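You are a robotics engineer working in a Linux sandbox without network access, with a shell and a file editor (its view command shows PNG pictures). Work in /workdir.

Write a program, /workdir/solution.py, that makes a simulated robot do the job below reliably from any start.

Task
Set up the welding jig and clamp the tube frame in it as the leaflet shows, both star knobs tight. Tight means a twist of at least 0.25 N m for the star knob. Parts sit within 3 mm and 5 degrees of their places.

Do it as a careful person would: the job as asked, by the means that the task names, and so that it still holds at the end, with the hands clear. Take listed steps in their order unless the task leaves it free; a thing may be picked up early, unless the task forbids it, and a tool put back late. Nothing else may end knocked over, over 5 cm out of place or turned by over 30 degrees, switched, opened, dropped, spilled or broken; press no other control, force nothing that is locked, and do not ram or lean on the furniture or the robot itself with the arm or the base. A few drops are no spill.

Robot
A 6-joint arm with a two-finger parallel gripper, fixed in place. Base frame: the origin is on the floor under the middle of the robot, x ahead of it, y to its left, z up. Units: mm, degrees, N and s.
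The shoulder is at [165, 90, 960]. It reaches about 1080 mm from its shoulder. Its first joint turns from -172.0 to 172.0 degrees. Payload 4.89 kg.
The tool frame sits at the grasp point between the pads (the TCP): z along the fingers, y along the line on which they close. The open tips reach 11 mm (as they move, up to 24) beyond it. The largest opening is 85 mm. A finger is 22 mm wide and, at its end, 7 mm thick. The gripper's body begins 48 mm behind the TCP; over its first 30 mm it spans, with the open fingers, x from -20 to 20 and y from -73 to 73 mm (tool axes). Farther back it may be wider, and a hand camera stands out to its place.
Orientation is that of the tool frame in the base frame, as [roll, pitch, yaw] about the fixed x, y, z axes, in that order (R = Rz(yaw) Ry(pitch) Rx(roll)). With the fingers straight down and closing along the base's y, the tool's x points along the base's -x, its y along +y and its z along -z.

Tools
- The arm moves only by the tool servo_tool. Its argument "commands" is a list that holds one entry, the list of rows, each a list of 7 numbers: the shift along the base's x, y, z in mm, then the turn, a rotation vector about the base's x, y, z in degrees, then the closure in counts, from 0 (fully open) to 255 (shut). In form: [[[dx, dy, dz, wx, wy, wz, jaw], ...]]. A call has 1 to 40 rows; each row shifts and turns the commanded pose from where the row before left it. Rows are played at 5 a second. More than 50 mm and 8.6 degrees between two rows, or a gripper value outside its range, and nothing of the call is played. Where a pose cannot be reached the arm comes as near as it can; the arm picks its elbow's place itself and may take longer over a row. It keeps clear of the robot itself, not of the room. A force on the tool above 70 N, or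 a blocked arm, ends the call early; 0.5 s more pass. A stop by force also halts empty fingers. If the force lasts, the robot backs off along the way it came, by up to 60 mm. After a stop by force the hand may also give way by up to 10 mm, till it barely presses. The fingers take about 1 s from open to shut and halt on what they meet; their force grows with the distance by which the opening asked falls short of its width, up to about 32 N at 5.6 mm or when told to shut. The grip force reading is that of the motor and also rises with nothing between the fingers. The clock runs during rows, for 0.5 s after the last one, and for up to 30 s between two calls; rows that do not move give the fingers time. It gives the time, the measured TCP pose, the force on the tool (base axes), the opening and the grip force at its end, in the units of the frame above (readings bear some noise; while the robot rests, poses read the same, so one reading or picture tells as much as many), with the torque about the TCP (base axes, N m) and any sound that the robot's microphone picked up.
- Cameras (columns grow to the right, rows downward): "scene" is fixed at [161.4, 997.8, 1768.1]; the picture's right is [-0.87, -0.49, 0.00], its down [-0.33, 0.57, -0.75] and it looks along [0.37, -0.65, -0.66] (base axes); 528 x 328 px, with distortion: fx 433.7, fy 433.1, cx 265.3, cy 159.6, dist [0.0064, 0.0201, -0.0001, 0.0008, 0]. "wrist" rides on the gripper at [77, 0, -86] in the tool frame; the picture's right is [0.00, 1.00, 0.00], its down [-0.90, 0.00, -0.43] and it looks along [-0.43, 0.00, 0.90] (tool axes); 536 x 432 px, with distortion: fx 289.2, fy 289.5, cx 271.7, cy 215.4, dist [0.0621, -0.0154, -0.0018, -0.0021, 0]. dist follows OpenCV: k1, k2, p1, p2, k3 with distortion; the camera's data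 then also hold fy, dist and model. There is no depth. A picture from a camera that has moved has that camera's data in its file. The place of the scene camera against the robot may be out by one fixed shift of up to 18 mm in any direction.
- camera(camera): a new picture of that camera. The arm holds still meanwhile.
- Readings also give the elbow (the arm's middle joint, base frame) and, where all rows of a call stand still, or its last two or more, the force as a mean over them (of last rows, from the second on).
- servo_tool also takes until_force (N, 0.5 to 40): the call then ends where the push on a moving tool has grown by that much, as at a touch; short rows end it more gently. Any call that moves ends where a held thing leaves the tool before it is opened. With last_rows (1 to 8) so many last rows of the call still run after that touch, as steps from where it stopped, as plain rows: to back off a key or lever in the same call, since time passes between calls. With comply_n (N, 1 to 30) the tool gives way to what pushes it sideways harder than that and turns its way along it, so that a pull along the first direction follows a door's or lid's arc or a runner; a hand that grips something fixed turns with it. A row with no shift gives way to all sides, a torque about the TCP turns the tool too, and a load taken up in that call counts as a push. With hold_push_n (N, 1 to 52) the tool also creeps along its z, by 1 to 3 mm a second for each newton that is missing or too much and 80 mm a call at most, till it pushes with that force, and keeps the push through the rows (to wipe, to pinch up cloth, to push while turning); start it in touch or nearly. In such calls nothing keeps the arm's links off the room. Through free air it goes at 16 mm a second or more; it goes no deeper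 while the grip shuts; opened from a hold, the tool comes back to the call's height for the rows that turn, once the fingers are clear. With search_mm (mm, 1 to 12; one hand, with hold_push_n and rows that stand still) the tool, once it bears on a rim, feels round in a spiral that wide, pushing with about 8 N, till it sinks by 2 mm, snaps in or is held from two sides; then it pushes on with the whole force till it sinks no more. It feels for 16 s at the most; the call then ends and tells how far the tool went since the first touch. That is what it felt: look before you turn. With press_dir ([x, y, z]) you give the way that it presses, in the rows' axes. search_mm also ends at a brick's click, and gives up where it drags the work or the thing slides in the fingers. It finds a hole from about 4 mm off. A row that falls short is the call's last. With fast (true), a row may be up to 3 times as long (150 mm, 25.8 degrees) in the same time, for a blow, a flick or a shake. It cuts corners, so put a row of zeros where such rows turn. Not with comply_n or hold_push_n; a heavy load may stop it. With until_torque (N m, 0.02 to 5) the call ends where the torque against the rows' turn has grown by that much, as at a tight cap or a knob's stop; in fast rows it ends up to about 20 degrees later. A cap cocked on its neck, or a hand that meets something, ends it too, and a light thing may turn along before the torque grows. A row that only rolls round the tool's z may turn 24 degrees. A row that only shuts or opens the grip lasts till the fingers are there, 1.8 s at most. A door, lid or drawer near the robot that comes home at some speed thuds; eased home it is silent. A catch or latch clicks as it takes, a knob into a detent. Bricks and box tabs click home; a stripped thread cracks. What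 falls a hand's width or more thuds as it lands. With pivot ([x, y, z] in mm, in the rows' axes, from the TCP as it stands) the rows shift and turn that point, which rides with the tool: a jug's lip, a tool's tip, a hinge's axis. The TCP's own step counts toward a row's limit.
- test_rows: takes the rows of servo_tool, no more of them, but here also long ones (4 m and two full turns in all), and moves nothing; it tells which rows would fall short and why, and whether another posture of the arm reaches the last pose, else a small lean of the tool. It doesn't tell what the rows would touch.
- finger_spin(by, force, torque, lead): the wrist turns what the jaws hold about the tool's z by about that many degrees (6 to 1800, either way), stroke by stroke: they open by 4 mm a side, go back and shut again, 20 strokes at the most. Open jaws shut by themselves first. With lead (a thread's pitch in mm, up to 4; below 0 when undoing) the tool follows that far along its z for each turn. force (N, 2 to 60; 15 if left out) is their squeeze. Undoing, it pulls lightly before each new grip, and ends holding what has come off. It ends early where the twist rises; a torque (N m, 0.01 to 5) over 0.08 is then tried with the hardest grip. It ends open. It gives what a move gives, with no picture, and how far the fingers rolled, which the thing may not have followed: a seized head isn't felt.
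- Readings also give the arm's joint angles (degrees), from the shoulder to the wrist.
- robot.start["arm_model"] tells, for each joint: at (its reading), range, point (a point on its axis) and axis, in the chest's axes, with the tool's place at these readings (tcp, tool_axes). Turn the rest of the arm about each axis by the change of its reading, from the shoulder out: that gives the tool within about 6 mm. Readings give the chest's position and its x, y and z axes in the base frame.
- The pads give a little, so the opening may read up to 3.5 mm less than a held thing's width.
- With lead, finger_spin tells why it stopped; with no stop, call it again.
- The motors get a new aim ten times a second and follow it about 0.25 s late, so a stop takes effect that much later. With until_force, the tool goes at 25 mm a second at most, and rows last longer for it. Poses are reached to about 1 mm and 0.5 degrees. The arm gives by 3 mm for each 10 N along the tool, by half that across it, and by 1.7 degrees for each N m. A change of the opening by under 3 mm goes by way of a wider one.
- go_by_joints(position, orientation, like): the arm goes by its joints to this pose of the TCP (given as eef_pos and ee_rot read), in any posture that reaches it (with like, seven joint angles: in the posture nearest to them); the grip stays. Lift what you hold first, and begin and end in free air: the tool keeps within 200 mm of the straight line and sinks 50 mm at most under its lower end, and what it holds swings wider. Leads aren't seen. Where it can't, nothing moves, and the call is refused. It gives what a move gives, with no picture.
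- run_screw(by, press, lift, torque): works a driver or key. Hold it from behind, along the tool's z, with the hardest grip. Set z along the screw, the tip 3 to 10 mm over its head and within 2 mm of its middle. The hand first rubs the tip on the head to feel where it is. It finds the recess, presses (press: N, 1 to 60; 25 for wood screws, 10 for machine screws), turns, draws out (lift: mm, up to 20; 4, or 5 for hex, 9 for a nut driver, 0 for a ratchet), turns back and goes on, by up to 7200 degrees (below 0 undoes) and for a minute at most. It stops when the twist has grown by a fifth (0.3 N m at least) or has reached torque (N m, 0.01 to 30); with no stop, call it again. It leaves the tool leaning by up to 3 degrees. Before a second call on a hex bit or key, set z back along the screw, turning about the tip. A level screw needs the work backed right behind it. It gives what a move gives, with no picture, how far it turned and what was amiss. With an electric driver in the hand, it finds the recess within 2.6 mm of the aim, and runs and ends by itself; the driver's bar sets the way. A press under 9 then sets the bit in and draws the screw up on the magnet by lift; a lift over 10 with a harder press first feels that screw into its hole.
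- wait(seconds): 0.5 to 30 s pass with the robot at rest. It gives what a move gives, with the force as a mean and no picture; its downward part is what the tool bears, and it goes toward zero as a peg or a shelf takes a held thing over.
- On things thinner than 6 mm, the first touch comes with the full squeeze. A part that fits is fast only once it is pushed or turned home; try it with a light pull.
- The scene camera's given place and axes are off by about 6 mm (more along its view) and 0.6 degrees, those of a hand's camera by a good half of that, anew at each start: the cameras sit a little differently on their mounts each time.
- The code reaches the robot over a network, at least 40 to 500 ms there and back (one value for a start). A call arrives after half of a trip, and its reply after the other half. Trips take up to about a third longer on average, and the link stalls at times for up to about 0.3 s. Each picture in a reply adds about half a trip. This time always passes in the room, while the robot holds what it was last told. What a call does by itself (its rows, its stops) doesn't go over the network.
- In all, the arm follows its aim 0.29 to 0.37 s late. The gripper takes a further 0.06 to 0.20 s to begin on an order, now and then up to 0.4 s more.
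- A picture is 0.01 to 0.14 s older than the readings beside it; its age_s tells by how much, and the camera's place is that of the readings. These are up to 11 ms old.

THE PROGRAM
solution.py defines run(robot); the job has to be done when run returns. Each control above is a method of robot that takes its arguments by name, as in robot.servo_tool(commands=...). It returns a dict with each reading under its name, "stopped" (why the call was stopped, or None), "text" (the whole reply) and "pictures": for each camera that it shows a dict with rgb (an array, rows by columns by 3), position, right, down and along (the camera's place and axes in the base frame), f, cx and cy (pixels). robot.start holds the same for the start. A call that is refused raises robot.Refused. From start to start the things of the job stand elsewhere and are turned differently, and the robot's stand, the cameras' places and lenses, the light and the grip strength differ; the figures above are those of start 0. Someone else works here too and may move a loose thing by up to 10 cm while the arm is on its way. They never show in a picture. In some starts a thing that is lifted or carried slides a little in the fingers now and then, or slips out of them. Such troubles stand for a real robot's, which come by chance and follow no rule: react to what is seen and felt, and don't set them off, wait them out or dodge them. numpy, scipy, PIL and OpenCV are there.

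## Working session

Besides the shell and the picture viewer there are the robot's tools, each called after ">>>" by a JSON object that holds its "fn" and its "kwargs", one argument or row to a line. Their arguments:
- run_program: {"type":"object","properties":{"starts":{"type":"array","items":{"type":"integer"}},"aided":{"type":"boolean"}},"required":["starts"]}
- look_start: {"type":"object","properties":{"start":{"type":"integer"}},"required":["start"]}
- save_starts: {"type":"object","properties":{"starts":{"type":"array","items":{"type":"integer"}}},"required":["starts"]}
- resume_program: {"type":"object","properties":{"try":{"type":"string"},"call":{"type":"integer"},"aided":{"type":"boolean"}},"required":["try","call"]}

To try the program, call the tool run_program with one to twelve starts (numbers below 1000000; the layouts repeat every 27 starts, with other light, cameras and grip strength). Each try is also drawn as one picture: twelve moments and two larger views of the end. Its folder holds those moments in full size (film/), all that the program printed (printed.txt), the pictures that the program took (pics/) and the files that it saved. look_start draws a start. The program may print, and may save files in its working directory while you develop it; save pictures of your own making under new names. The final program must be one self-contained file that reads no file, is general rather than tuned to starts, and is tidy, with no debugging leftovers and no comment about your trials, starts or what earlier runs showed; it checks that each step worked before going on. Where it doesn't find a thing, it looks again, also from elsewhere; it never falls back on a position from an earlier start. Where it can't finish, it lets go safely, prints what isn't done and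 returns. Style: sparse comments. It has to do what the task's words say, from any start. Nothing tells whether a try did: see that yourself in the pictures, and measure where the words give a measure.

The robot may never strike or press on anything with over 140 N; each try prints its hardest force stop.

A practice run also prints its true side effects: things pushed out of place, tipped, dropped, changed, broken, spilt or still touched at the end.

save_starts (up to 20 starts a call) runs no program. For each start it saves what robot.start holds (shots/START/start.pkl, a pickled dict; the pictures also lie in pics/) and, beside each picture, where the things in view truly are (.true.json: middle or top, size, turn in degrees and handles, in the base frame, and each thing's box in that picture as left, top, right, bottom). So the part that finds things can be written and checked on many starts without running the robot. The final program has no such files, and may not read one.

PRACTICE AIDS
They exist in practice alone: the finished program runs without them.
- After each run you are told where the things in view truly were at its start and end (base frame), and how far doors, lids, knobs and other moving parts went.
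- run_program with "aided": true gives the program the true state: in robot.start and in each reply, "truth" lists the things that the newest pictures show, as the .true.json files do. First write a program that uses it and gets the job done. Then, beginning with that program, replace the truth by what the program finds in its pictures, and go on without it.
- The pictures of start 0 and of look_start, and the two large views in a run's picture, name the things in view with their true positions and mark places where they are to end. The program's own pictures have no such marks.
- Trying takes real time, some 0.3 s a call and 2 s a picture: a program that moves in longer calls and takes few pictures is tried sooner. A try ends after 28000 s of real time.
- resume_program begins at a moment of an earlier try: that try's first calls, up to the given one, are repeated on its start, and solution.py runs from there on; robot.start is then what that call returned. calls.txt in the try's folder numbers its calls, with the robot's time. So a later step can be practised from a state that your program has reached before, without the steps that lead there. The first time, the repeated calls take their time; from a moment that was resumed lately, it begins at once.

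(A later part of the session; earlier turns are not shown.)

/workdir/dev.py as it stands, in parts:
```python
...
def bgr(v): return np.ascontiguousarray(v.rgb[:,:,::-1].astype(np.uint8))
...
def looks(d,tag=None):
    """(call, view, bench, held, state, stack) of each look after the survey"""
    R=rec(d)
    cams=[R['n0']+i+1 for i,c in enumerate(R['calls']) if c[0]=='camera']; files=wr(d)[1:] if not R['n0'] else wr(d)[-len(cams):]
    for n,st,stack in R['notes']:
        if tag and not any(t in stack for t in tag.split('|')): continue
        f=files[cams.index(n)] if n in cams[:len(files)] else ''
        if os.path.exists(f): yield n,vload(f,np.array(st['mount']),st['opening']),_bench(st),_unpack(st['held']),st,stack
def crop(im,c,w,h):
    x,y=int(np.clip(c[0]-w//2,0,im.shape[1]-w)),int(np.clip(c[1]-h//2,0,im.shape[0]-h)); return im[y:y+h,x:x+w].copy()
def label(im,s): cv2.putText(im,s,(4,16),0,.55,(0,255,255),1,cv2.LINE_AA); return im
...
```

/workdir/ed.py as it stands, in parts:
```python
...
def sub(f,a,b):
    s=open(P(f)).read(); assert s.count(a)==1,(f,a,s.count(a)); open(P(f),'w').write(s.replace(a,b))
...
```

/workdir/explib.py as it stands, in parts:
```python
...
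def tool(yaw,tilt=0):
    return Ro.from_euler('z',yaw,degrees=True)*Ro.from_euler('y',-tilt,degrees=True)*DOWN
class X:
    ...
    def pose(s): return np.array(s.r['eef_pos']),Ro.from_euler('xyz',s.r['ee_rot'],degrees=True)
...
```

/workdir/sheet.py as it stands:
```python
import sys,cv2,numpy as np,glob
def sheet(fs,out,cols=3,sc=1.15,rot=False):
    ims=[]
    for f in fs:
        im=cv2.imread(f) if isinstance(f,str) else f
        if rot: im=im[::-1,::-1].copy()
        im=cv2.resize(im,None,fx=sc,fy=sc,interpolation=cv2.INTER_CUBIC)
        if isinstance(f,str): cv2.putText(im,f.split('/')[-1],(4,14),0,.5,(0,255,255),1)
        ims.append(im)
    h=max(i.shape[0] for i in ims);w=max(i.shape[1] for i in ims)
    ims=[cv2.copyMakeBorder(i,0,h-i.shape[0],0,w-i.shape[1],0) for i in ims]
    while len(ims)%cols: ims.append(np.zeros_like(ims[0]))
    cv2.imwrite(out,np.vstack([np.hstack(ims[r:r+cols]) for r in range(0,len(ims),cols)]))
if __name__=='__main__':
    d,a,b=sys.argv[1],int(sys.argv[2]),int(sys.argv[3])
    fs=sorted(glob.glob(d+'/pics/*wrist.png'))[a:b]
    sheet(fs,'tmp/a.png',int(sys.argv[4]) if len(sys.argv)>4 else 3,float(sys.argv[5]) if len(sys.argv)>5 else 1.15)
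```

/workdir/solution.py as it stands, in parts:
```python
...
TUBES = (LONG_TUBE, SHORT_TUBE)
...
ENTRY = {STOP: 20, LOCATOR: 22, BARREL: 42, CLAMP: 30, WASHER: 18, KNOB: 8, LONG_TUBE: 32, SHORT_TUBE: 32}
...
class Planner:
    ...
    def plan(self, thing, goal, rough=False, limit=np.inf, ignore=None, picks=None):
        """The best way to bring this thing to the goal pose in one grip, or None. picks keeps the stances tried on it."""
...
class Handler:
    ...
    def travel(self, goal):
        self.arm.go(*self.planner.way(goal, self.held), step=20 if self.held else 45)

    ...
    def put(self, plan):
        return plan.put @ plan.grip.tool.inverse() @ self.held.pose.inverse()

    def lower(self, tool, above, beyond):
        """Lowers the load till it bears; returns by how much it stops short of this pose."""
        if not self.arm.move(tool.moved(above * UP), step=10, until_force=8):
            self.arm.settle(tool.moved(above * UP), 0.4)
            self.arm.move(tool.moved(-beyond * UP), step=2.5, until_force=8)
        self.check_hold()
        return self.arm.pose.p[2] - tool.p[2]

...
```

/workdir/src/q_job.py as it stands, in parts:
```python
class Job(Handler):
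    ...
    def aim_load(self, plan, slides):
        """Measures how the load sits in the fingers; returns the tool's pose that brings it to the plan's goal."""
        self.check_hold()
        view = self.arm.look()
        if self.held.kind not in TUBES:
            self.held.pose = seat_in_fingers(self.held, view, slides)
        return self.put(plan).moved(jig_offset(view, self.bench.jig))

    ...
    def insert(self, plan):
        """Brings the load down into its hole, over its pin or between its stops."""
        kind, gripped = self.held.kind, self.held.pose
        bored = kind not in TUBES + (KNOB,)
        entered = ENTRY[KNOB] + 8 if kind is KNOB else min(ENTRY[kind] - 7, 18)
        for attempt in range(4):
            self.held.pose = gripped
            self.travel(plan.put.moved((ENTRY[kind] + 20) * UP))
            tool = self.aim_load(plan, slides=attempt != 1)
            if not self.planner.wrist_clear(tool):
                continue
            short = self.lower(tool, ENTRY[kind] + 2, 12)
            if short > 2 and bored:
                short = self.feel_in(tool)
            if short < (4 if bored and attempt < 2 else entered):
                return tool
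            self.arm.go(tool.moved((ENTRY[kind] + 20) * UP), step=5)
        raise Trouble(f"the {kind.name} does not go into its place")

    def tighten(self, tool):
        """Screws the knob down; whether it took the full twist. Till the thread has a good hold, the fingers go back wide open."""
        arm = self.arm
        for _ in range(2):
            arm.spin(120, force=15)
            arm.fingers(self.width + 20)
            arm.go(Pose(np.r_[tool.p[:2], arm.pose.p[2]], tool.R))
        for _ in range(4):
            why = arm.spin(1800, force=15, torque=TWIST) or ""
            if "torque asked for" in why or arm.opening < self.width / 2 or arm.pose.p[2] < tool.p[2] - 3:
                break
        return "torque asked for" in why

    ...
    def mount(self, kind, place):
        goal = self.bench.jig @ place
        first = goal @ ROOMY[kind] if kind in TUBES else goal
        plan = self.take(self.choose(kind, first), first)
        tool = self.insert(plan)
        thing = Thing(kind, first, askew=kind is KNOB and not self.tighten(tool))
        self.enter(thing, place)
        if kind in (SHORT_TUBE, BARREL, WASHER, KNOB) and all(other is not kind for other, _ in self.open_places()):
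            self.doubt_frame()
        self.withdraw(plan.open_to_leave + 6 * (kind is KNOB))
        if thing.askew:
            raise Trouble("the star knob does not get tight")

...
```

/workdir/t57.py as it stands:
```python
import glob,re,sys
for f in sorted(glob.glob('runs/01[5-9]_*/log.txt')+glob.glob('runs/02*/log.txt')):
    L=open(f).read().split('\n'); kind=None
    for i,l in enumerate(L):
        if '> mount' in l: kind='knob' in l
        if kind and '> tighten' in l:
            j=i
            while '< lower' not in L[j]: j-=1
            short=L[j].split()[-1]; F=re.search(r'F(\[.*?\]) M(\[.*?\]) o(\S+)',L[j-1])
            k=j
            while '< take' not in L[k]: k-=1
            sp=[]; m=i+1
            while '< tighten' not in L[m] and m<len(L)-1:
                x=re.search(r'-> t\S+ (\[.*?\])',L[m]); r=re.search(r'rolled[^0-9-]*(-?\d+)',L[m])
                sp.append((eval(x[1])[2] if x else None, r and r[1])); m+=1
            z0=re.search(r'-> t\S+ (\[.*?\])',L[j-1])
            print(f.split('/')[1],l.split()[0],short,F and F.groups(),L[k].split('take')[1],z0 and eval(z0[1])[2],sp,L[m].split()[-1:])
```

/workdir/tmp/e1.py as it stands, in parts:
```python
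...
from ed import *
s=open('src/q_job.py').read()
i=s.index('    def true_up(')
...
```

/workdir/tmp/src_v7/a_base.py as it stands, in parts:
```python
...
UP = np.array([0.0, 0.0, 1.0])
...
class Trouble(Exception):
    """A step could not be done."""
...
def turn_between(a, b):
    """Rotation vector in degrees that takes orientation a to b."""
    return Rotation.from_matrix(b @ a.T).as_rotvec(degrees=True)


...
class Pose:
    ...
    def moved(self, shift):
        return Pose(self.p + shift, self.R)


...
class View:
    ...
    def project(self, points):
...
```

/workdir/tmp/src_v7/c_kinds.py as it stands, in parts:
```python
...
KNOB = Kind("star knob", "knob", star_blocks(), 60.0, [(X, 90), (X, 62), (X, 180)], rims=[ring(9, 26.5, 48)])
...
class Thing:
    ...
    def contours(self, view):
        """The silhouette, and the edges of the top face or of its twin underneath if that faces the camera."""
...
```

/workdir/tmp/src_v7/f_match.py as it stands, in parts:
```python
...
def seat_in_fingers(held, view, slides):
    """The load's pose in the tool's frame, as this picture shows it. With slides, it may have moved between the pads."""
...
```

```bash
cd /workdir && cp -r src tmp/src_v8 && python summ.py 022 | cut -c1-260 | head -90; python t57.py | grep ^022 | cut -c1-30,100-240; df -h . | tail -1
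```

```text
022_start124 found 19 38+washer@[626,-531,745]q0.87 129sto18>-2 162!row 8: held thing 166+long tube@[738,299,752]q0.99 172+long tube@[737,299,752]q0.94 188lon3 n n n n 321loc-2 332!row 7: held thing 336+washer@[612,-483,745]q1.00 346+locating pin@[609,-482,773

022_start125 found 20 115sto-2 n n 245sho6 n n 331shift locating pin 352+locating pin@[799,248,750]ax[0,-0.99,-0.12]q0.94 352shift locating pin 376+locating pin@[700,230,773]q0.99 461bri14>-0 488bri14>-0 END [0.3, 0.7, 0.7, 0.7, 0.2, 0.3] 

022_start126 found 20 63sto17>-2 85sto-2 124sto-2 160sto17>-2 n n 251sho4 n n 342loc-2 410bri14>0 521shift star knob 544+star knob@[621,300,753]q0.97 END [0.4, 0.8, 1.2, 0.7, 0.0, 0.2] 

022_start127 found 19 45+locating pin@[502,-280,773]q0.78 63sto-2 97sto18>-3 162sto20>-1 187lon3 n n 241shift short tube 269+short tube@[688,340,752]q0.97 n 306shift short tube 329+short tube@[710,298,752]q0.96 n 464!row 11: held thin 466recount 483+bridge cla

022_start128 found 20 53sto-2 134sto16>-6 n n n n 319loc-2 407bri14>-0 END [0.4, 0.5, 1.1, 0.4, 0.1, 0.2] 

022_start129 found 20 78sto-2 139sto-2 n n 260sho3 n 298sho4 n 333!row 26: held thin 335recount 344reclaim locating pin [0.0, 100.0, -20.0] 360+locating pin@[604,-197,781]ax[-0.22,0.97,-0.12]q0.51 366+locating pin@[603,-198,781]ax[-0.23,0.96,-0.12]q0.77 366shi

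022_start130 found 20 50!row 12: held thin 52recount 54+stop pin@[566,531,766]q1.00 60+stop pin@[566,531,766]q1.00 109sto-2 145shift stop pin 162+stop pin@[692,268,752]ax[0.86,-0,0]q0.98 162shift stop pin 183+stop pin@[678,282,766]q1.00 n n n n 427bri14>-2 538

022_start131 found 20 112sto-2 n n 239!row 28: held thin 241recount 247+short tube@[736,209,752]q0.98 253+short tube@[736,208,752]q0.98 n n 350loc-2 END [0.3, 0.4, 1.0, 0.5, 0.1, 0.2] 

022_start132 found 20 97sto-2 n n n n 285loc18>-2 303loc-2 440nudge bridge clamp END [0.4, 0.2, 0.8, 0.5, 0.3, 0.4] 

022_start133 found 20 115sto-2 131sto18>-2 n n n n 279loc-2 298loc-2 END [0.4, 0.0, 0.6, 0.2, 0.7, 0.9] 

022_start134 found 20 55!row 9: held thing 57recount 59+stop pin@[713,16,766]q1.00 65+stop pin@[713,16,766]q1.00 135sto17>-3 176sto18>-4 199+long tube@[650,351,752]q0.98 199!fingers missed long tube n n n 332sho3 n 366loc-2 END [0.3, 0.6, 0.8, 0.4, 0.5, 0.2] 

022_start135 found 20 60sto-2 94sto17>-2 117sto-2 159sto-2 n n n n 342loc-2 362loc-2 392!row 8: held thing 396+hinge barrel@[822,-403,751]q1.00 402+hinge barrel@[822,-403,751]q1.00 408!row 8: held thing 412+hinge barrel@[833,-383,751]q1.00 418+hinge barrel@[83

022_start124 587 7.40 ('[-0.5,45) 861.2 [(860.7, '120'), (860.6, None), (860.1, None), (859.8, '120'), (859.8, None), (860.3, None), (857.0, '1040'), (856.8, '458')] ['Tru
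022_start124 631 7.40 ('[0.2, 860.5 [(860.2, '120'), (860.2, None), (859.5, None), (859.2, '120'), (859.2, None), (859.5, None), (857.5, '1050'), (857.2, '458')] ['True']
022_start125 566 7.20 ('[-0.1,5) 859.9 [(859.1, '120'), (859.1, None), (859.6, None), (859.6, '120'), (859.6, None), (859.4, None), (857.3, '1050'), (856.9, '458')] ['True
022_start125 593 7.10 ('[-2.5,,45) 860.8 [(860.7, '120'), (860.7, None), (860.8, None), (860.4, '120'), (860.4, None), (860.2, None), (856.7, '1060'), (855.8, '457')] ['Tr
022_start126 508 7.10 ('[-1.0,45) 860.2 [(859.7, '120'), (859.7, None), (859.7, None), (859.4, '120'), (859.4, None), (859.5, None), (856.2, '1040'), (855.9, '457')] ['Tru
022_start126 555 7.30 ('[-0.5,5) 861.1 [(860.7, '120'), (860.7, None), (860.3, None), (859.7, '120'), (859.7, None), (859.5, None), (857.9, '1050'), (856.2, '457')] ['True
022_start127 612 3.51 ('[0.4, ) 866.4 [(866.7, '120'), (865.9, None), (865.6, None), (865.4, '0'), (865.4, None), (865.2, None), (865.2, '0')] ['False']
022_start127 723 7.10 ('[3.4, 5) 861.2 [(860.8, '120'), (860.8, None), (860.7, None), (860.4, '120'), (860.4, None), (859.7, None), (856.8, '1040'), (856.7, '458')] ['True
022_start127 791 7.20 ('[-0.8,45) 861.1 [(860.4, '120'), (860.4, None), (860.5, None), (860.1, '120'), (860.1, None), (860.8, None), (857.5, '1050'), (856.2, '458')] ['Tru
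022_start128 505 6.90 ('[0.1, 5) 860.6 [(860.2, '120'), (860.2, None), (860.1, None), (860.1, '120'), (860.1, None), (860.7, None), (858.8, '1060'), (858.5, '460')] ['True
022_start128 535 6.90 ('[-0.5,1,45) 861.2 [(860.7, '120'), (860.7, None), (860.8, None), (860.5, '120'), (860.5, None), (859.6, None), (858.2, '1050'), (856.1, '460')] ['T
022_start129 784 6.60 ('[0.1, 5) 859.0 [(858.5, '120'), (858.5, None), (858.9, None), (858.5, '120'), (858.5, None), (858.2, None), (853.2, '1050'), (851.2, '458')] ['True
022_start129 834 7.50 ('[0.7, ) 860.6 [(860.0, '120'), (860.0, None), (859.6, None), (859.4, '120'), (859.4, None), (859.0, None), (854.9, '1050'), (853.4, '457')] ['True'
022_start130 517 7.40 ('[0.1, 861.6 [(861.0, '120'), (861.0, None), (861.3, None), (861.1, '120'), (861.1, None), (861.2, None), (857.8, '1060'), (856.5, '460')] ['True']
022_start130 538 10.00 ('[-1.145) 864.1 [(863.6, '120'), (863.6, None), (863.5, None), (863.3, '120'), (863.3, None), (863.1, None), (859.6, '1050'), (857.5, '460')] ['Tru
022_start131 533 7.50 ('[-0.8,45) 861.3 [(860.8, '120'), (860.8, None), (860.9, None), (860.6, '120'), (860.6, None), (860.3, None), (857.0, '1050'), (856.2, '459')] ['Tru
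022_start131 563 7.27 ('[-0.4,5) 860.8 [(860.4, '120'), (860.4, None), (860.2, None), (859.9, '120'), (859.8, None), (860.0, None), (855.2, '1060'), (853.4, '459')] ['True
022_start132 473 6.80 ('[0.5, 5) 860.5 [(861.0, '120'), (861.0, None), (860.4, None), (860.4, '120'), (860.4, None), (860.5, None), (856.5, '1050'), (854.9, '457')] ['True
022_start132 503 7.50 ('[-0.5,45) 860.6 [(860.1, '120'), (860.1, None), (860.2, None), (859.9, '120'), (859.9, None), (859.9, None), (856.3, '1050'), (856.4, '457')] ['Tru
022_start133 432 7.20 ('[0.0,  860.9 [(860.4, '120'), (860.4, None), (860.8, None), (860.6, '120'), (860.2, None), (860.5, None), (858.7, '1050'), (858.4, '455')] ['True']
022_start133 462 7.30 ('[-0.5, 860.9 [(860.1, '120'), (860.1, None), (859.8, None), (859.6, '120'), (859.6, None), (859.6, None), (856.6, '1060'), (854.8, '455')] ['True']
022_start134 542 7.10 ('[-0.2,,45) 860.9 [(860.6, '120'), (860.6, None), (860.6, None), (860.2, '120'), (860.2, None), (860.4, None), (857.0, '1050'), (855.2, '458')] ['Tr
022_start134 568 7.10 ('[-2.3,,45) 860.3 [(859.9, '120'), (859.8, None), (860.1, None), (859.7, '120'), (859.7, None), (859.9, None), (857.3, '1050'), (856.9, '458')] ['Tr
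022_start135 562 9.90 ('[-2.7, 864.5 [(864.0, '120'), (864.0, None), (864.1, None), (863.7, '120'), (863.7, None), (862.7, None), (859.1, '1060'), (858.2, '435')] ['True']
022_start135 612 7.30 ('[0.1, 5) 861.1 [(860.5, '120'), (860.5, None), (860.6, None), (860.5, '120'), (860.5, None), (861.2, None), (858.5, '1050'), (857.8, '461')] ['True
/dev/vda        252G  3.1G   79G   4% /
```

```bash
cd /workdir && python summ.py 022 | grep "start127\|start135\|start129\|start124"; awk '$1>=602 && $1<=620' runs/022_start127/log.txt | cut -c1-230; rm -f tmp/a.png; cat t54.py
```

```text
022_start124 found 19 38+washer@[626,-531,745]q0.87 129sto18>-2 162!row 8: held thing 166+long tube@[738,299,752]q0.99 172+long tube@[737,299,752]q0.94 188lon3 n n n n 321loc-2 332!row 7: held thing 336+washer@[612,-483,745]q1.00 346+locating pin@[609,-482,773]q1.00 352+locating pin@[609,-482,773]q1.00 376!row 11: held thin 378recount 388+hinge barrel@[867,-171,751]ax[0.72,-0.69,0]q0.58 394+hinge barrel@[867,-171,751]ax[0,0,0]q0.79 421shift hinge barrel 442+hinge barrel@[789,-259,751]q1.00 485shift bridge clamp 509+bridge clamp@[790,-320,746]q0.99 600shift star knob 618+star knob@[670,280,753]q1.00 END [0.2, 0.4, 0.7, 0.2, 0.4, 0.1] 
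022_start127 found 19 45+locating pin@[502,-280,773]q0.78 63sto-2 97sto18>-3 162sto20>-1 187lon3 n n 241shift short tube 269+short tube@[688,340,752]q0.97 n 306shift short tube 329+short tube@[710,298,752]q0.96 n 464!row 11: held thin 466recount 483+bridge clamp@[687,-291,746]q0.98 489+bridge clamp@[687,-291,746]q0.96 538bri14>-0 612sta4 622!star knob does not get tight 622take_off star knob 629forget star knob 629!fingers missed star knob 629recount 641reclaim star knob [0.0, 50.0, 47.0] 658+star knob@[673,86,785]ax[0,-0,-1]q0.60 664+star knob@[673,86,785]ax[0,-0,-1]q0.69 664shift star knob 688+star knob@[648,280,753]ax[0,-0,-1]q1.00 703+star knob@[822,472,753]q1.00 709+star knob@[822,472,753]q0.98 709!star knob is no longer where it was 736shift star knob 748low3 757+star knob@[646,273,758]ax[-0.91,0.41,0]q0.96 757shift star knob 781+star knob@[669,281,753]q0.97 END [0.6, 0.3, 1.2, 0.2, 0.2, 0.0] 
022_start129 found 20 78sto-2 139sto-2 n n 260sho3 n 298sho4 n 333!row 26: held thin 335recount 344reclaim locating pin [0.0, 100.0, -20.0] 360+locating pin@[604,-197,781]ax[-0.22,0.97,-0.12]q0.51 366+locating pin@[603,-198,781]ax[-0.23,0.96,-0.12]q0.77 366shift locating pin 388+locating pin@[780,-27,749]ax[-0.86,0,-0.12]q0.97 415shift locating pin 436+locating pin@[763,-13,773]q1.00 449loc-2 462!row 23: held thin 464recount 475+hinge barrel@[604,-272,783]q1.00 481+hinge barrel@[604,-272,783]q1.00 481shift hinge barrel 490!row 8: held thing 492recount 503+hinge barrel@[612,-242,783]ax[0.97,-0.26,0]~q0.57 509+hinge barrel@[612,-243,783]ax[0.33,0.94,0]q0.74 509shift hinge barrel 530+hinge barrel@[382,-564,751]q1.00 573hin19>-2 608bri14>-0 625!bridge clamp has left fingers 627recount 637reclaim bridge clamp [0.0, -50.0, 25.0] 648+bridge clamp@[545,-294,803]q0.91 654+bridge clamp@[545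,-294,803]q0.95 654shift bridge clamp 682+bridge clamp@[397,-580,746]q0.99 714bri14>-0 797shift star knob 820+star knob@[764,-14,753]q1.00 END [0.7, 0.5, 0.6, 1.4, 0.6, 0.1] 
022_start135 found 20 60sto-2 94sto17>-2 117sto-2 159sto-2 n n n n 342loc-2 362loc-2 392!row 8: held thing 396+hinge barrel@[822,-403,751]q1.00 402+hinge barrel@[822,-403,751]q1.00 408!row 8: held thing 412+hinge barrel@[833,-383,751]q1.00 418+hinge barrel@[834,-383,751]q1.00 562sta10 575shift star knob 598+star knob@[722,279,753]q1.00 END [0.2, 0.6, 0.7, 0.7, 0.0, 1.2] 
602 servo n2 d[-1.8, -0.0, -0.2] j101  -> t1120 [632.2, 466.9, 774.9] [-179.6, 0.3, -130.9] F[0.3, 0.2, 0.2] M[0.02, 0.01, 0.03] o51.2 
603 servo n2 d[-0.0, -0.6, -0.1] j101  -> t1121 [631.8, 466.3, 774.4] [179.8, -0.1, -130.9] F[0.5, 0.0, 0.5] M[0.02, 0.0, 0.0] o51.2 
604 servo n2 d[0.0, 0.0, 0.0] j253  -> t1123 [631.8, 466.3, 774.5] [179.8, -0.1, -130.9] F[-0.1, -0.4, 1.1] M[0.0, 0.01, -0.01] o36.1 
604 < grip True
604 < take plan(c0.3 t0,0 w37 o51,45)
604 > insert plan(c0.3 t0,0 w37 o51,45)
605 servo n30 d[68.3, -416.1, 107.4] j253  -> t1130 [702.0, 48.6, 881.3] [-179.5, 0.1, 179.7] F[0.0, -0.5, -0.7] M[0.01, 0.01, -0.02] o36.1 
605 > aim_load plan(c0.3 t0,0 w37 o51,45)
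606 cam
606 < seat_in_fingers [-4.1, 0.0, 43.3]
606 < jig_offset [-0.11, -0.05, 0.0]
606 < aim_load [698.7, 50.6, 862.6]
606 > lower [698.7, 50.6, 862.6] 10 12
607 servo n1 d[-2.3, 0.8, -8.6] j253 until_force=8 -> t1131 [698.6, 51.0, 871.5] [-179.9, -3.7, 179.8] F[0.5, 0.0, 0.3] M[-0.01, -0.01, 0.02] o36.1 
608 servo n2 d[0.1, -0.8, 1.4] j253  -> t1132 [699.0, 50.9, 874.4] [179.7, -4.0, -179.7] F[0.4, -0.2, -0.4] M[0.01, -0.03, 0.0] o36.1 
609 servo n2 d[-0.3, -0.7, -1.5] j253  -> t1133 [698.6, 49.6, 873.2] [-179.9, -3.7, 179.8] F[0.3, 0.7, -0.8] M[0.0, -0.01, -0.02] o36.1 
610 servo n2 d[0.1, 0.6, -0.3] j253  -> t1134 [699.4, 50.3, 873.2] [-179.9, -3.7, 179.8] F[0.2, 0.0, -0.8] M[0.04, 0.01, 0.0] o36.1 
611 servo n2 d[-0.7, -0.1, -0.3] j253  -> t1135 [698.1, 50.0, 872.7] [-179.9, -3.7, -179.7] F[-0.6, -0.4, 0.8] M[-0.02, -0.03, 0.01] o36.1 
612 servo n9 d[0.6, 0.2, -21.8] j253 until_force=8 -> t1137 [697.9, 50.8, 866.4] [-179.9, -3.7, -179.7] F[0.4, -0.5, 1.4] M[0.0, -0.05, 0.04] o36.1 stopped in row 6: the force on the tool changed by as much as was asked; the comma
612 < lower 3.51
612 < insert [698.7, 50.6, 862.6]
612 > tighten [698.7, 50.6, 862.6]
613 finge n0 d[0.0, 0.0, 0.0] j0 by=120 lead=1.5 force=15 -> t1145 [697.7, 51.1, 866.7] [-176.9, 1.8, 60.0] F[0.3, -0.3, 0.8] M[0.02, 0.06, 0.0] o53.9  'time: 1145.3\neef_pos: [697.7, 51.1, 866.7]\nee_rot: [-176.9, 1.8, 60.0]\nfor
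614 servo n2 d[0.0, 0.0, 0.0] j86  -> t1147 [697.7, 51.1, 865.9] [-176.9, 1.8, 60.0] F[-0.1, -0.3, 0.1] M[-0.02, 0.05, 0.01] o56.0 
615 servo n16 d[1.0, -0.9, -0.8] j86  -> t1151 [699.0, 48.8, 865.6] [180.0, -3.8, -179.8] F[-0.3, -0.6, 0.3] M[0.0, 0.03, -0.01] o56.0 
616 finge n0 d[0.0, 0.0, 0.0] j0 by=120 lead=1.5 force=15 -> t1154 [698.9, 48.8, 865.4] [-179.9, -3.8, -179.9] F[-0.1, 0.2, -0.8] M[-0.02, 0.01, -0.01] o0.3 the jaws are shut, and hold nothing 'time: 1154.1\neef_pos: [698.9, 48.8,
617 servo n2 d[0.0, 0.0, 0.0] j86  -> t1156 [699.0, 48.8, 865.4] [-179.9, -3.8, -179.9] F[-0.6, -0.3, 0.6] M[-0.04, -0.05, 0.01] o56.1 
618 servo n1 d[-0.2, 1.4, 0.0] j86  -> t1157 [698.8, 51.2, 865.2] [-179.9, -3.8, -179.9] F[0.4, 0.8, 0.4] M[-0.01, 0.0, 0.0] o56.1 
619 finge n0 d[0.0, 0.0, 0.0] j0 by=1800 lead=1.5 force=15 torque=0.45 -> t1160 [698.9, 50.9, 865.2] [-179.9, -3.8, -179.9] F[-0.2, -0.3, 0.4] M[0.01, 0.0, 0.0] o0.0 the jaws are shut, and hold nothing 'time: 1160.0\neef_pos: [698
619 < tighten False
619 > enter star knob@[700.1, 50.7, 832.1]~ [0.0, 50.0, 47.0]
620 servo n2 d[0.0, 0.0, 0.0] j101  -> t1162 [698.9, 50.8, 865.1] [-179.9, -3.8, -179.9] F[0.2, 0.0, 0.6] M[-0.03, 0.01, 0.0] o51.2 
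from dev import *
import sys
ims=[]
for a in sys.argv[1:]:
    d,n=a.split(':'); n,v,B,h,st,stack=at(d,int(n))
    im=cv2.resize(bgr(v),None,fx=1.45,fy=1.45,interpolation=cv2.INTER_CUBIC)
    ims.append(label(im[:,130:650].copy(),a))
while len(ims)%3: ims.append(ims[0]*0)
cv2.imwrite('tmp/a.png',np.vstack([np.hstack(ims[i:i+3]) for i in range(0,len(ims),3)]))
```

```bash
cd /workdir && grep -h "seat_in_fingers" -A0 runs/02*/log.txt | wc -l; cat > t62.py <<'EOF'
from dev import *
import sys
ims=[]
for d in sorted(glob.glob('runs/02[0-9]_*')):
    d=d[5:]
    for n,v,B,h,st,stack in looks(d,'aim_load'):
        if h.kind is not KNOB: continue
        p=seat_in_fingers(h,v,True); dp=p.p-h.pose.p
        key=f'{d[9:]}:{n}'
        if np.linalg.norm(dp)>2 or key.split(':')[0] in ('130','135','121'):
            t=Thing(KNOB,v.tool@p); im=cv2.resize(bgr(v),None,fx=2,fy=2,interpolation=cv2.INTER_CUBIC)
            for q in t.contours(v)[1]: cv2.circle(im,tuple((q*2+.5).round().astype(int)),1,(0,255,0),-1)
            print(key,dp.round(1),turn_between(h.pose.R,p.R).round(1))
            ims.append(label(crop(im,2*v.project(t.centre),380,380),key))
sheet(ims,'tmp/a.png',4,1)
EOF
rm -f tmp/a.png; timeout 550 python t62.py
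```

```text
833
121:550 [1. 0. 0.] [0. 0. 0.]
121:595 [ 0.8 -0.  -0. ] [0. 0. 0.]
127:606 [-3.9  0.   9.2] [ 0.  -3.8  0. ]
130:511 [ 0.6 -0.  -0. ] [0. 0. 0.]
130:537 [ 2.6  0.  -0. ] [0. 0. 0.]
135:561 [1.9 0.  0. ] [0. 0. 0.]
135:606 [0.2 0.  0. ] [0. 0. 0.]
```

View /workdir/tmp/a.png

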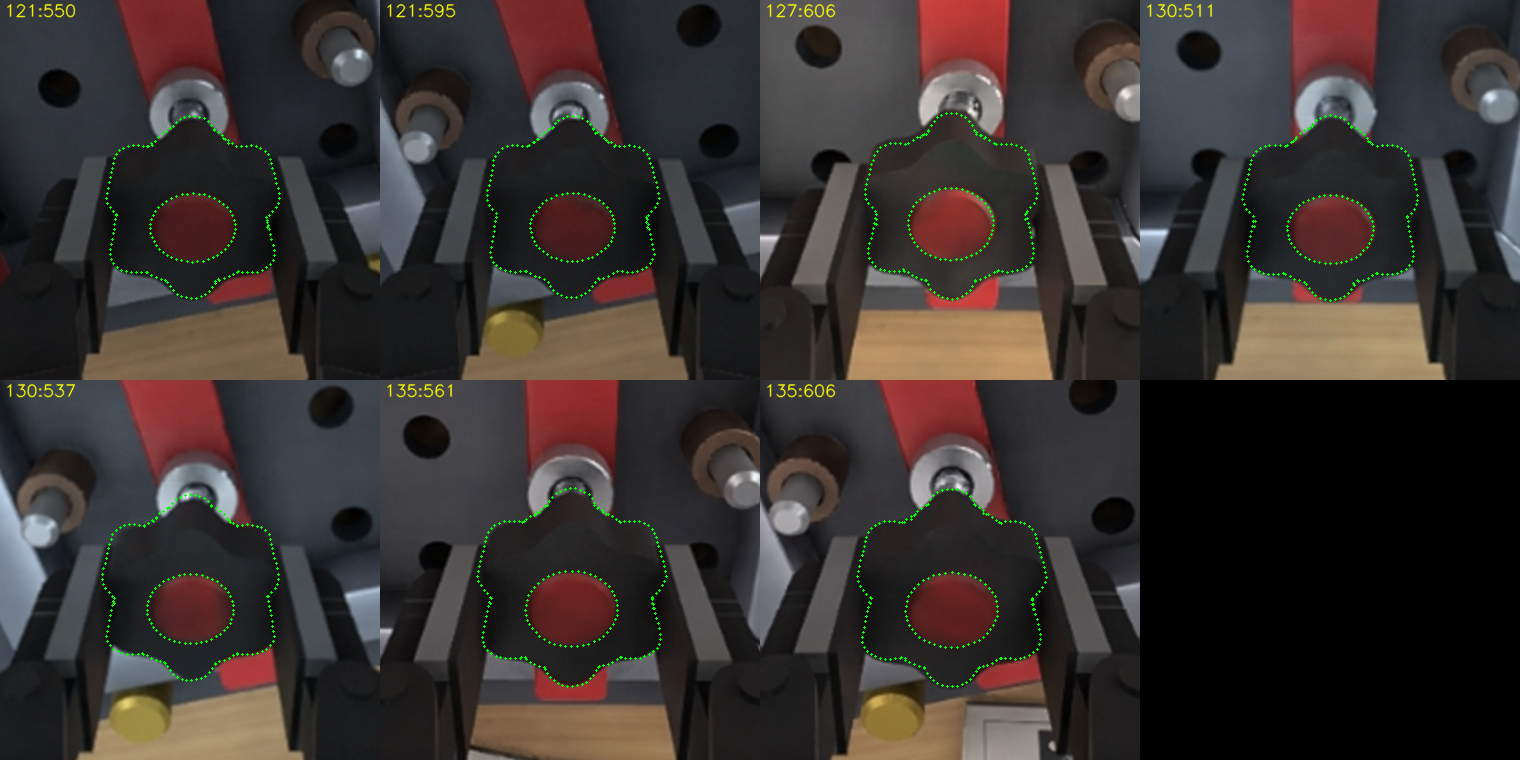

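```bash
cd /workdir && python - <<'EOF'
from ed import *
sub('q_job.py','''        bored = kind not in TUBES + (KNOB,)
        entered = ENTRY[KNOB] + 8 if kind is KNOB else min(ENTRY[kind] - 7, 18)
''','''        bored, entered = kind not in TUBES, min(ENTRY[kind] - 7, 18)
''')
sub('q_job.py','''    def tighten(self, tool):
''','''    def set_on_stud(self, plan):
        """Brings the knob down onto its thread. One that has slid in the fingers would not start straight."""
        gripped = self.held.pose
        self.travel(plan.put.moved((ENTRY[KNOB] + 20) * UP))
        tool = self.aim_load(plan, slides=False)
        slid = self.lower(tool, ENTRY[KNOB] + 2, 12) - ENTRY[KNOB]
        if not -3 < slid < 1.5:
            self.held.pose = gripped.moved(max(slid, 0) * UP)
            raise Trouble("the star knob does not meet its thread where it should")
        return tool

    def tighten(self, tool):
''')
sub('q_job.py','''        tool = self.insert(plan)
''','''        tool = self.set_on_stud(plan) if kind is KNOB else self.insert(plan)
''')
EOF
grep -n "def moved" -A3 src/a_base.py; python build.py dev; python lint.py solution.py | grep -v "unused local\|^long"; awk '$1>=688 && $1<=712' runs/022_start127/log.txt | grep -v servo | cut -c1-200; awk '$1>=615 && $1<=657' runs/022_start129/log.txt | cut -c1-200
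```

```text
105:    def moved(self, shift):
106-        return Pose(self.p + shift, self.R)
107-
108-
UNDEFINED self top 462
unused global _b64
stored, never read drop_in
lines 2237
688 cam
688 < observe [star knob@[648.9, 280.6, 753.1]ax[0.0, -0.0, -1.0]q1.00]
688 < free True
688 > advance
688 > true_up long tube@[775.2, 1.2, 784.6] 1.80
688 > measure long tube@[775.2, 1.2, 784.6]
690 cam
690 < jig_offset [0.02, 0.14, 0.0]
690 < seat_on_jig 0.83
690 < measure True
690 > errors long tube@[775.2, 1.2, 784.6]
690 < errors [0.54, 0.09]
690 > advance
690 > true_up long tube@[625.2, 0.9, 784.6] 1.80
690 > measure long tube@[625.2, 0.9, 784.6]
692 cam
692 < jig_offset [-0.29, 0.15, 0.0]
692 < seat_on_jig 0.83
692 < measure True
692 > errors long tube@[625.2, 0.9, 784.6]
692 < errors [0.25, 0.07]
692 > advance
692 > true_up short tube@[699.5, 126.8, 784.6] 1.80
692 > measure short tube@[699.5, 126.8, 784.6]
694 cam
694 < jig_offset [-0.01, 0.02, 0.0]
694 < seat_on_jig 0.89
694 < measure True
694 > errors short tube@[699.5, 126.8, 784.6]
694 < errors [1.27, 0.05]
694 > advance
694 > true_up short tube@[700.3, -124.5, 784.6] 1.80
694 > measure short tube@[700.3, -124.5, 784.6]
696 wait n0 d[0.0, 0.0, 0.0] j0 seconds=1.0 -> t1339 [654.3, -127.7, 982.5] [-179.9, 0.0, 179.5] F[0.0, -0.4, 0.1] M[0.02, -0.02, -0.01] o85.0 
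697 cam
697 < jig_offset [0.12, -0.02, 0.0]
697 < seat_on_jig 0.87
697 < measure True
697 > errors short tube@[700.4, -124.5, 784.6]
697 < errors [0.37, 0.24]
697 > advance
697 > true_up bridge clamp@[700.1, 50.7, 799.0] 1.80
697 > measure bridge clamp@[700.1, 50.7, 799.0]
699 cam
699 < jig_offset [-0.16, 0.01, 0.0]
699 < seat_on_jig 0.90
699 < measure True
699 > errors bridge clamp@[700.1, 50.7, 798.6]
699 < errors [0.00, 0.21]
699 > advance
699 > true_up bridge clamp@[700.1, -49.3, 801.7] 1.80
699 > measure bridge clamp@[700.1, -49.3, 801.7]
701 cam
701 < jig_offset [0.13, 0.04, 0.0]
701 < seat_on_jig 0.90
701 < measure True
701 > errors bridge clamp@[700.1, -49.3, 801.4]
701 < errors [0.00, 0.09]
701 > advance
701 > mount star knob [0.0, 50.0, 47.0]
701 > choose star knob [700.1, 50.7, 819.1]
701 < choose star knob@[822.0, 472.9, 753.1]q0.60
701 > take star knob@[822.0, 472.9, 753.1]q0.60 [700.1, 50.7, 819.1]
701 > inspect star knob@[822.0, 472.9, 753.1]q0.60 [822.0, 472.9, 849.5]
703 cam
703 < observe [star knob@[822.7, 472.6, 753.1]q1.00]
703 > study star knob@[822.7, 472.6, 753.1]q1.00
705 cam
707 cam
709 cam
709 < observe [star knob@[822.3, 472.5, 753.1]q0.98]
709 ! inspect the star knob is no longer where it was
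709 ! take the star knob is no longer where it was
709 ! mount the star knob is no longer where it was
709 ! advance the star knob is no longer where it was
709 > recover
709 > empty_hand
709 > search star knob
709 > advance
709 > mount star knob [0.0, 50.0, 47.0]
709 > choose star knob [700.1, 50.7, 819.1]
709 < choose star knob@[822.3, 472.5, 753.1]q0.98
709 > take star knob@[822.3, 472.5, 753.1]q0.98 [700.1, 50.7, 819.1]
709 > inspect star knob@[822.3, 472.5, 753.1]q0.98 [822.3, 472.5, 849.5]
711 cam
711 < observe []
711 > grip star knob@[822.6, 472.6, 753.1]q0.98 plan(c0.7 t0,0 w37 o51,45)
615 wait n0 d[0.0, 0.0, 0.0] j0 seconds=1.0 -> t1267 [605.9, -179.6, 1000.0] [-179.8, -0.1, 135.2] F[0.7, -0.1, -0.1] M[-0.01, 0.02, -0.05] o84.8 
616 cam
616 < jig_offset [0.15, 0.48, 0.0]
616 < seat_on_jig 0.94
616 < measure True
616 > errors bridge clamp@[637.0, -212.0, 803.8]
616 < errors [0.76, 0.34]
616 > advance
616 > mount bridge clamp [0.0, -50.0, 25.0]
616 > choose bridge clamp [566.3, -282.7, 797.0]
616 < choose bridge clamp@[360.3, -455.4, 746.0]q0.98
616 > take bridge clamp@[360.3, -455.4, 746.0]q0.98 [566.3, -282.7, 797.0]
616 > inspect bridge clamp@[360.3, -455.4, 746.0]q0.98 [393.6, -425.2, 950.5]
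617 servo n14 d[-212.3, -245.1, -51.0] j1  -> t1271 [392.6, -423.1, 953.0] [179.9, -0.3, 42.5] F[0.1, -1.0, 0.2] M[0.0, -0.03, 0.04] o84.8 
618 cam
618 < observe []
618 > inspect bridge clamp@[360.6, -455.8, 746.0]q0.98 [360.6, -455.8, 840.5]
619 servo n5 d[-32.9, -31.4, -111.2] j1  -> t1274 [358.0, -456.6, 842.9] [-179.8, 0.1, 42.0] F[-0.1, 0.5, 0.0] M[0.0, 0.03, 0.0] o84.8 
620 wait n0 d[0.0, 0.0, 0.0] j0 seconds=1.0 -> t1276 [358.0, -456.6, 842.9] [-179.8, 0.2, 42.0] F[0.5, 0.8, -0.3] M[-0.02, 0.03, 0.01] o84.8 
621 cam
621 < observe []
621 > grip bridge clamp@[360.5, -455.8, 746.0]q0.98 plan(c1.8 t0,0 w25 o39,33)
622 servo n3 d[0.9, 0.7, -1.2] j137  -> t1278 [358.9, -455.7, 841.2] [-179.9, 0.1, 42.0] F[-0.4, -0.9, -0.6] M[-0.01, 0.01, -0.03] o39.7 
623 servo n16 d[0.4, 0.2, -75.3] j137 until_force=6 -> t1282 [359.2, -455.2, 765.9] [-179.9, 0.1, 42.0] F[-0.6, 0.8, -0.3] M[0.0, 0.03, -0.02] o39.7 
624 servo n2 d[0.0, 0.0, 0.0] j253  -> t1283 [359.3, -455.3, 766.0] [-179.9, 0.1, 42.0] F[1.0, -0.7, 0.0] M[-0.02, -0.01, 0.04] o24.8 
624 < grip True
624 < take plan(c1.8 t0,0 w25 o39,33)
624 > insert plan(c1.8 t0,0 w25 o39,33)
625 servo n21 d[206.3, 173.0, 106.6] j253  -> t1288 [565.3, -282.6, 872.1] [179.8, 0.1, 135.1] F[0.4, -0.6, 0.5] M[-0.02, -0.01, -0.02] o0.1 
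625 > aim_load plan(c1.8 t0,0 w25 o39,33)
625 ! aim_load the bridge clamp has left the fingers
625 ! insert the bridge clamp has left the fingers
625 ! mount the bridge clamp has left the fingers
625 ! advance the bridge clamp has left the fingers
625 > recover
625 > empty_hand
626 servo n2 d[0.0, 0.0, 0.0] j164  -> t1290 [565.3, -282.5, 871.7] [179.8, 0.1, 135.1] F[0.4, 0.1, -0.3] M[-0.01, -0.04, 0.03] o29.8 
627 wait n0 d[0.0, 0.0, 0.0] j0 seconds=2.0 -> t1293 [565.3, -282.5, 871.7] [179.8, 0.1, 135.1] F[0.9, 0.3, 0.4] M[0.02, 0.02, 0.0] o29.8 
627 > recount
627 > doubt_frame
627 > measure long tube@[654.5, -299.7, 784.5]
628 servo n14 d[56.5, -48.7, 112.2] j1  -> t1298 [620.9, -331.8, 983.6] [180.0, -0.1, -134.9] F[0.0, -0.6, -0.1] M[0.01, 0.0, 0.0] o84.6 
629 cam
629 < jig_offset [-0.1, -0.14, 0.0]
629 < seat_on_jig 0.80
629 < measure True
629 > measure long tube@[548.7, -193.9, 784.5]
630 servo n6 d[-105.3, 106.1, 0.5] j1  -> t1300 [513.7, -225.7, 983.0] [-179.9, -0.1, -135.0] F[0.2, 0.6, -0.7] M[-0.02, -0.03, 0.01] o84.6 
631 cam
631 < jig_offset [-0.16, 0.22, 0.0]
631 < seat_on_jig 0.82
631 < measure True
631 > measure short tube@[690.2, -158.3, 784.5]
632 servo n14 d[142.8, 99.7, 0.8] j1  -> t1304 [659.2, -124.3, 985.1] [180.0, -0.2, 134.9] F[0.7, 0.5, -1.1] M[0.01, 0.0, -0.01] o84.6 
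633 cam
633 < jig_offset [-0.13, 0.07, 0.0]
633 < seat_on_jig 0.85
633 < measure True
633 > measure short tube@[512.7, -337.2, 784.5]
634 servo n8 d[-177.6, -179.0, -0.3] j1  -> t1307 [481.3, -304.1, 986.0] [179.9, -0.2, 133.7] F[-0.2, 0.8, 0.4] M[0.02, 0.0, -0.02] o84.6 
635 cam
635 < jig_offset [-0.06, -0.05, 0.0]
635 < seat_on_jig 0.91
635 < measure True
635 > measure bridge clamp@[637.0, -212.0, 803.8]
636 servo n6 d[123.4, 124.6, 18.5] j1  -> t1310 [603.6, -181.0, 1002.6] [179.9, 0.1, 134.6] F[0.2, 0.3, -0.2] M[0.03, 0.0, 0.02] o84.6 
637 cam
637 < jig_offset [0.05, 0.25, 0.0]
637 < seat_on_jig 0.94
637 < measure True
637 > reclaim bridge clamp [0.0, -50.0, 25.0]
637 > measure bridge clamp@[566.3, -282.7, 803.0]
638 servo n5 d[-70.4, -70.2, -0.2] j1  -> t1312 [535.0, -250.3, 1001.0] [179.8, 0.1, 135.1] F[0.2, -0.7, -0.1] M[0.0, 0.0, -0.02] o84.6 
639 cam
639 < jig_offset [-0.2, 0.19, 0.0]
639 < seat_on_jig 0.60
639 < measure True
639 > grip bridge clamp@[566.3, -282.7, 817.6] plan(c0.6 t0,0 w25 o39,33)
640 servo n5 d[31.2, -31.9, -89.9] j137  -> t1315 [565.0, -284.9, 913.3] [-179.8, 0.2, 118.8] F[-0.3, 0.8, 0.1] M[0.03, -0.01, -0.01] o39.7 
641 servo n16 d[0.2, 1.3, -75.6] j137 until_force=6 -> t1319 [565.0, -278.9, 838.6] [180.0, -0.2, 118.8] F[0.1, 0.3, 0.1] M[-0.01, 0.0, -0.02] o39.7 
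642 servo n2 d[0.5, -3.3, -1.5] j137  -> t1321 [565.4, -282.8, 837.4] [-179.8, 0.2, 118.8] F[0.5, 0.0, 0.1] M[0.02, 0.0, 0.01] o39.7 
643 servo n2 d[0.0, 0.0, 0.0] j253  -> t1323 [565.8, -282.7, 837.5] [-179.9, 0.2, 118.8] F[0.6, 0.6, -0.2] M[0.05, 0.04, -0.05] o9.2 
644 servo n2 d[0.0, 0.0, 0.0] j137  -> t1325 [565.8, -282.7, 837.5] [-179.9, 0.2, 118.8] F[-0.3, -0.2, 0.4] M[-0.01, -0.02, 0.02] o39.0 
645 servo n3 d[0.0, 0.1, 30.0] j137  -> t1326 [565.7, -283.5, 867.5] [-179.9, 0.2, 118.8] F[0.0, 0.3, 0.0] M[0.04, -0.01, -0.02] o39.0 
646 servo n2 d[0.0, 0.2, 45.0] j137  -> t1327 [566.3, -284.3, 912.3] [-179.9, 0.2, 118.8] F[0.3, 0.1, -0.9] M[0.02, -0.01, 0.03] o39.0 
646 < grip False
646 > search hinge barrel
646 > search bridge clamp
647 servo n6 d[10.9, -7.6, 88.6] j1  -> t1330 [577.6, -291.0, 1001.2] [179.9, -7.6, 142.9] F[0.0, 0.8, 0.6] M[0.01, -0.01, -0.02] o85.1 
648 cam
648 < observe [bridge clamp@[545.7, -294.6, 803.0]q0.91]
648 > study bridge clamp@[545.7, -294.6, 803.0]q0.91
649 servo n12 d[-93.0, -40.8, -50.6] j1  -> t1335 [484.5, -330.9, 949.6] [179.9, 16.4, -148.3] F[0.2, 0.7, 0.1] M[0.0, 0.0, 0.01] o85.1 
650 cam
651 servo n20 d[82.7, 105.2, 0.4] j1  -> t1341 [567.3, -226.8, 949.3] [179.9, 16.7, 72.0] F[-0.8, -0.5, -0.6] M[-0.03, 0.01, 0.02] o85.1 
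652 cam
653 servo n12 d[-6.3, -80.2, 11.4] j1  -> t1344 [560.0, -306.9, 960.1] [-179.8, -7.5, 141.7] F[-0.3, 0.0, 0.1] M[0.0, 0.02, 0.03] o85.1 
654 cam
654 < observe [bridge clamp@[545.6, -294.7, 803.0]q0.95]
654 > advance
654 > doubt_frame
654 > free [bridge clamp@[545.6, -294.7, 803.0]q0.95]
654 > shift bridge clamp@[545.6, -294.7, 803.0]q0.95 [396.8, -579.8, 740.0]
654 > take bridge clamp@[545.6, -294.7, 803.0]q0.95 [396.8, -579.8, 740.0]
654 > inspect bridge clamp@[545.6, -294.7, 803.0]q0.95 [495.8, -253.2, 1007.5]
655 servo n5 d[-65.4, 54.1, 46.8] j1  -> t1350 [493.3, -250.3, 1006.4] [-179.9, 0.0, 140.0] F[0.6, -0.9, -0.2] M[0.01, -0.02, 0.01] o85.1 
656 wait n0 d[0.0, 0.0, 0.0] j0 seconds=1.0 -> t1352 [493.5, -250.2, 1006.6] [-179.9, -0.1, 140.1] F[0.5, 0.2, 0.5] M[-0.02, 0.01, -0.01] o85.1 
657 cam
657 < observe []
657 > inspect bridge clamp@[545.6, -294.7, 803.0]q0.95 [530.3, -282.0, 897.5]
```

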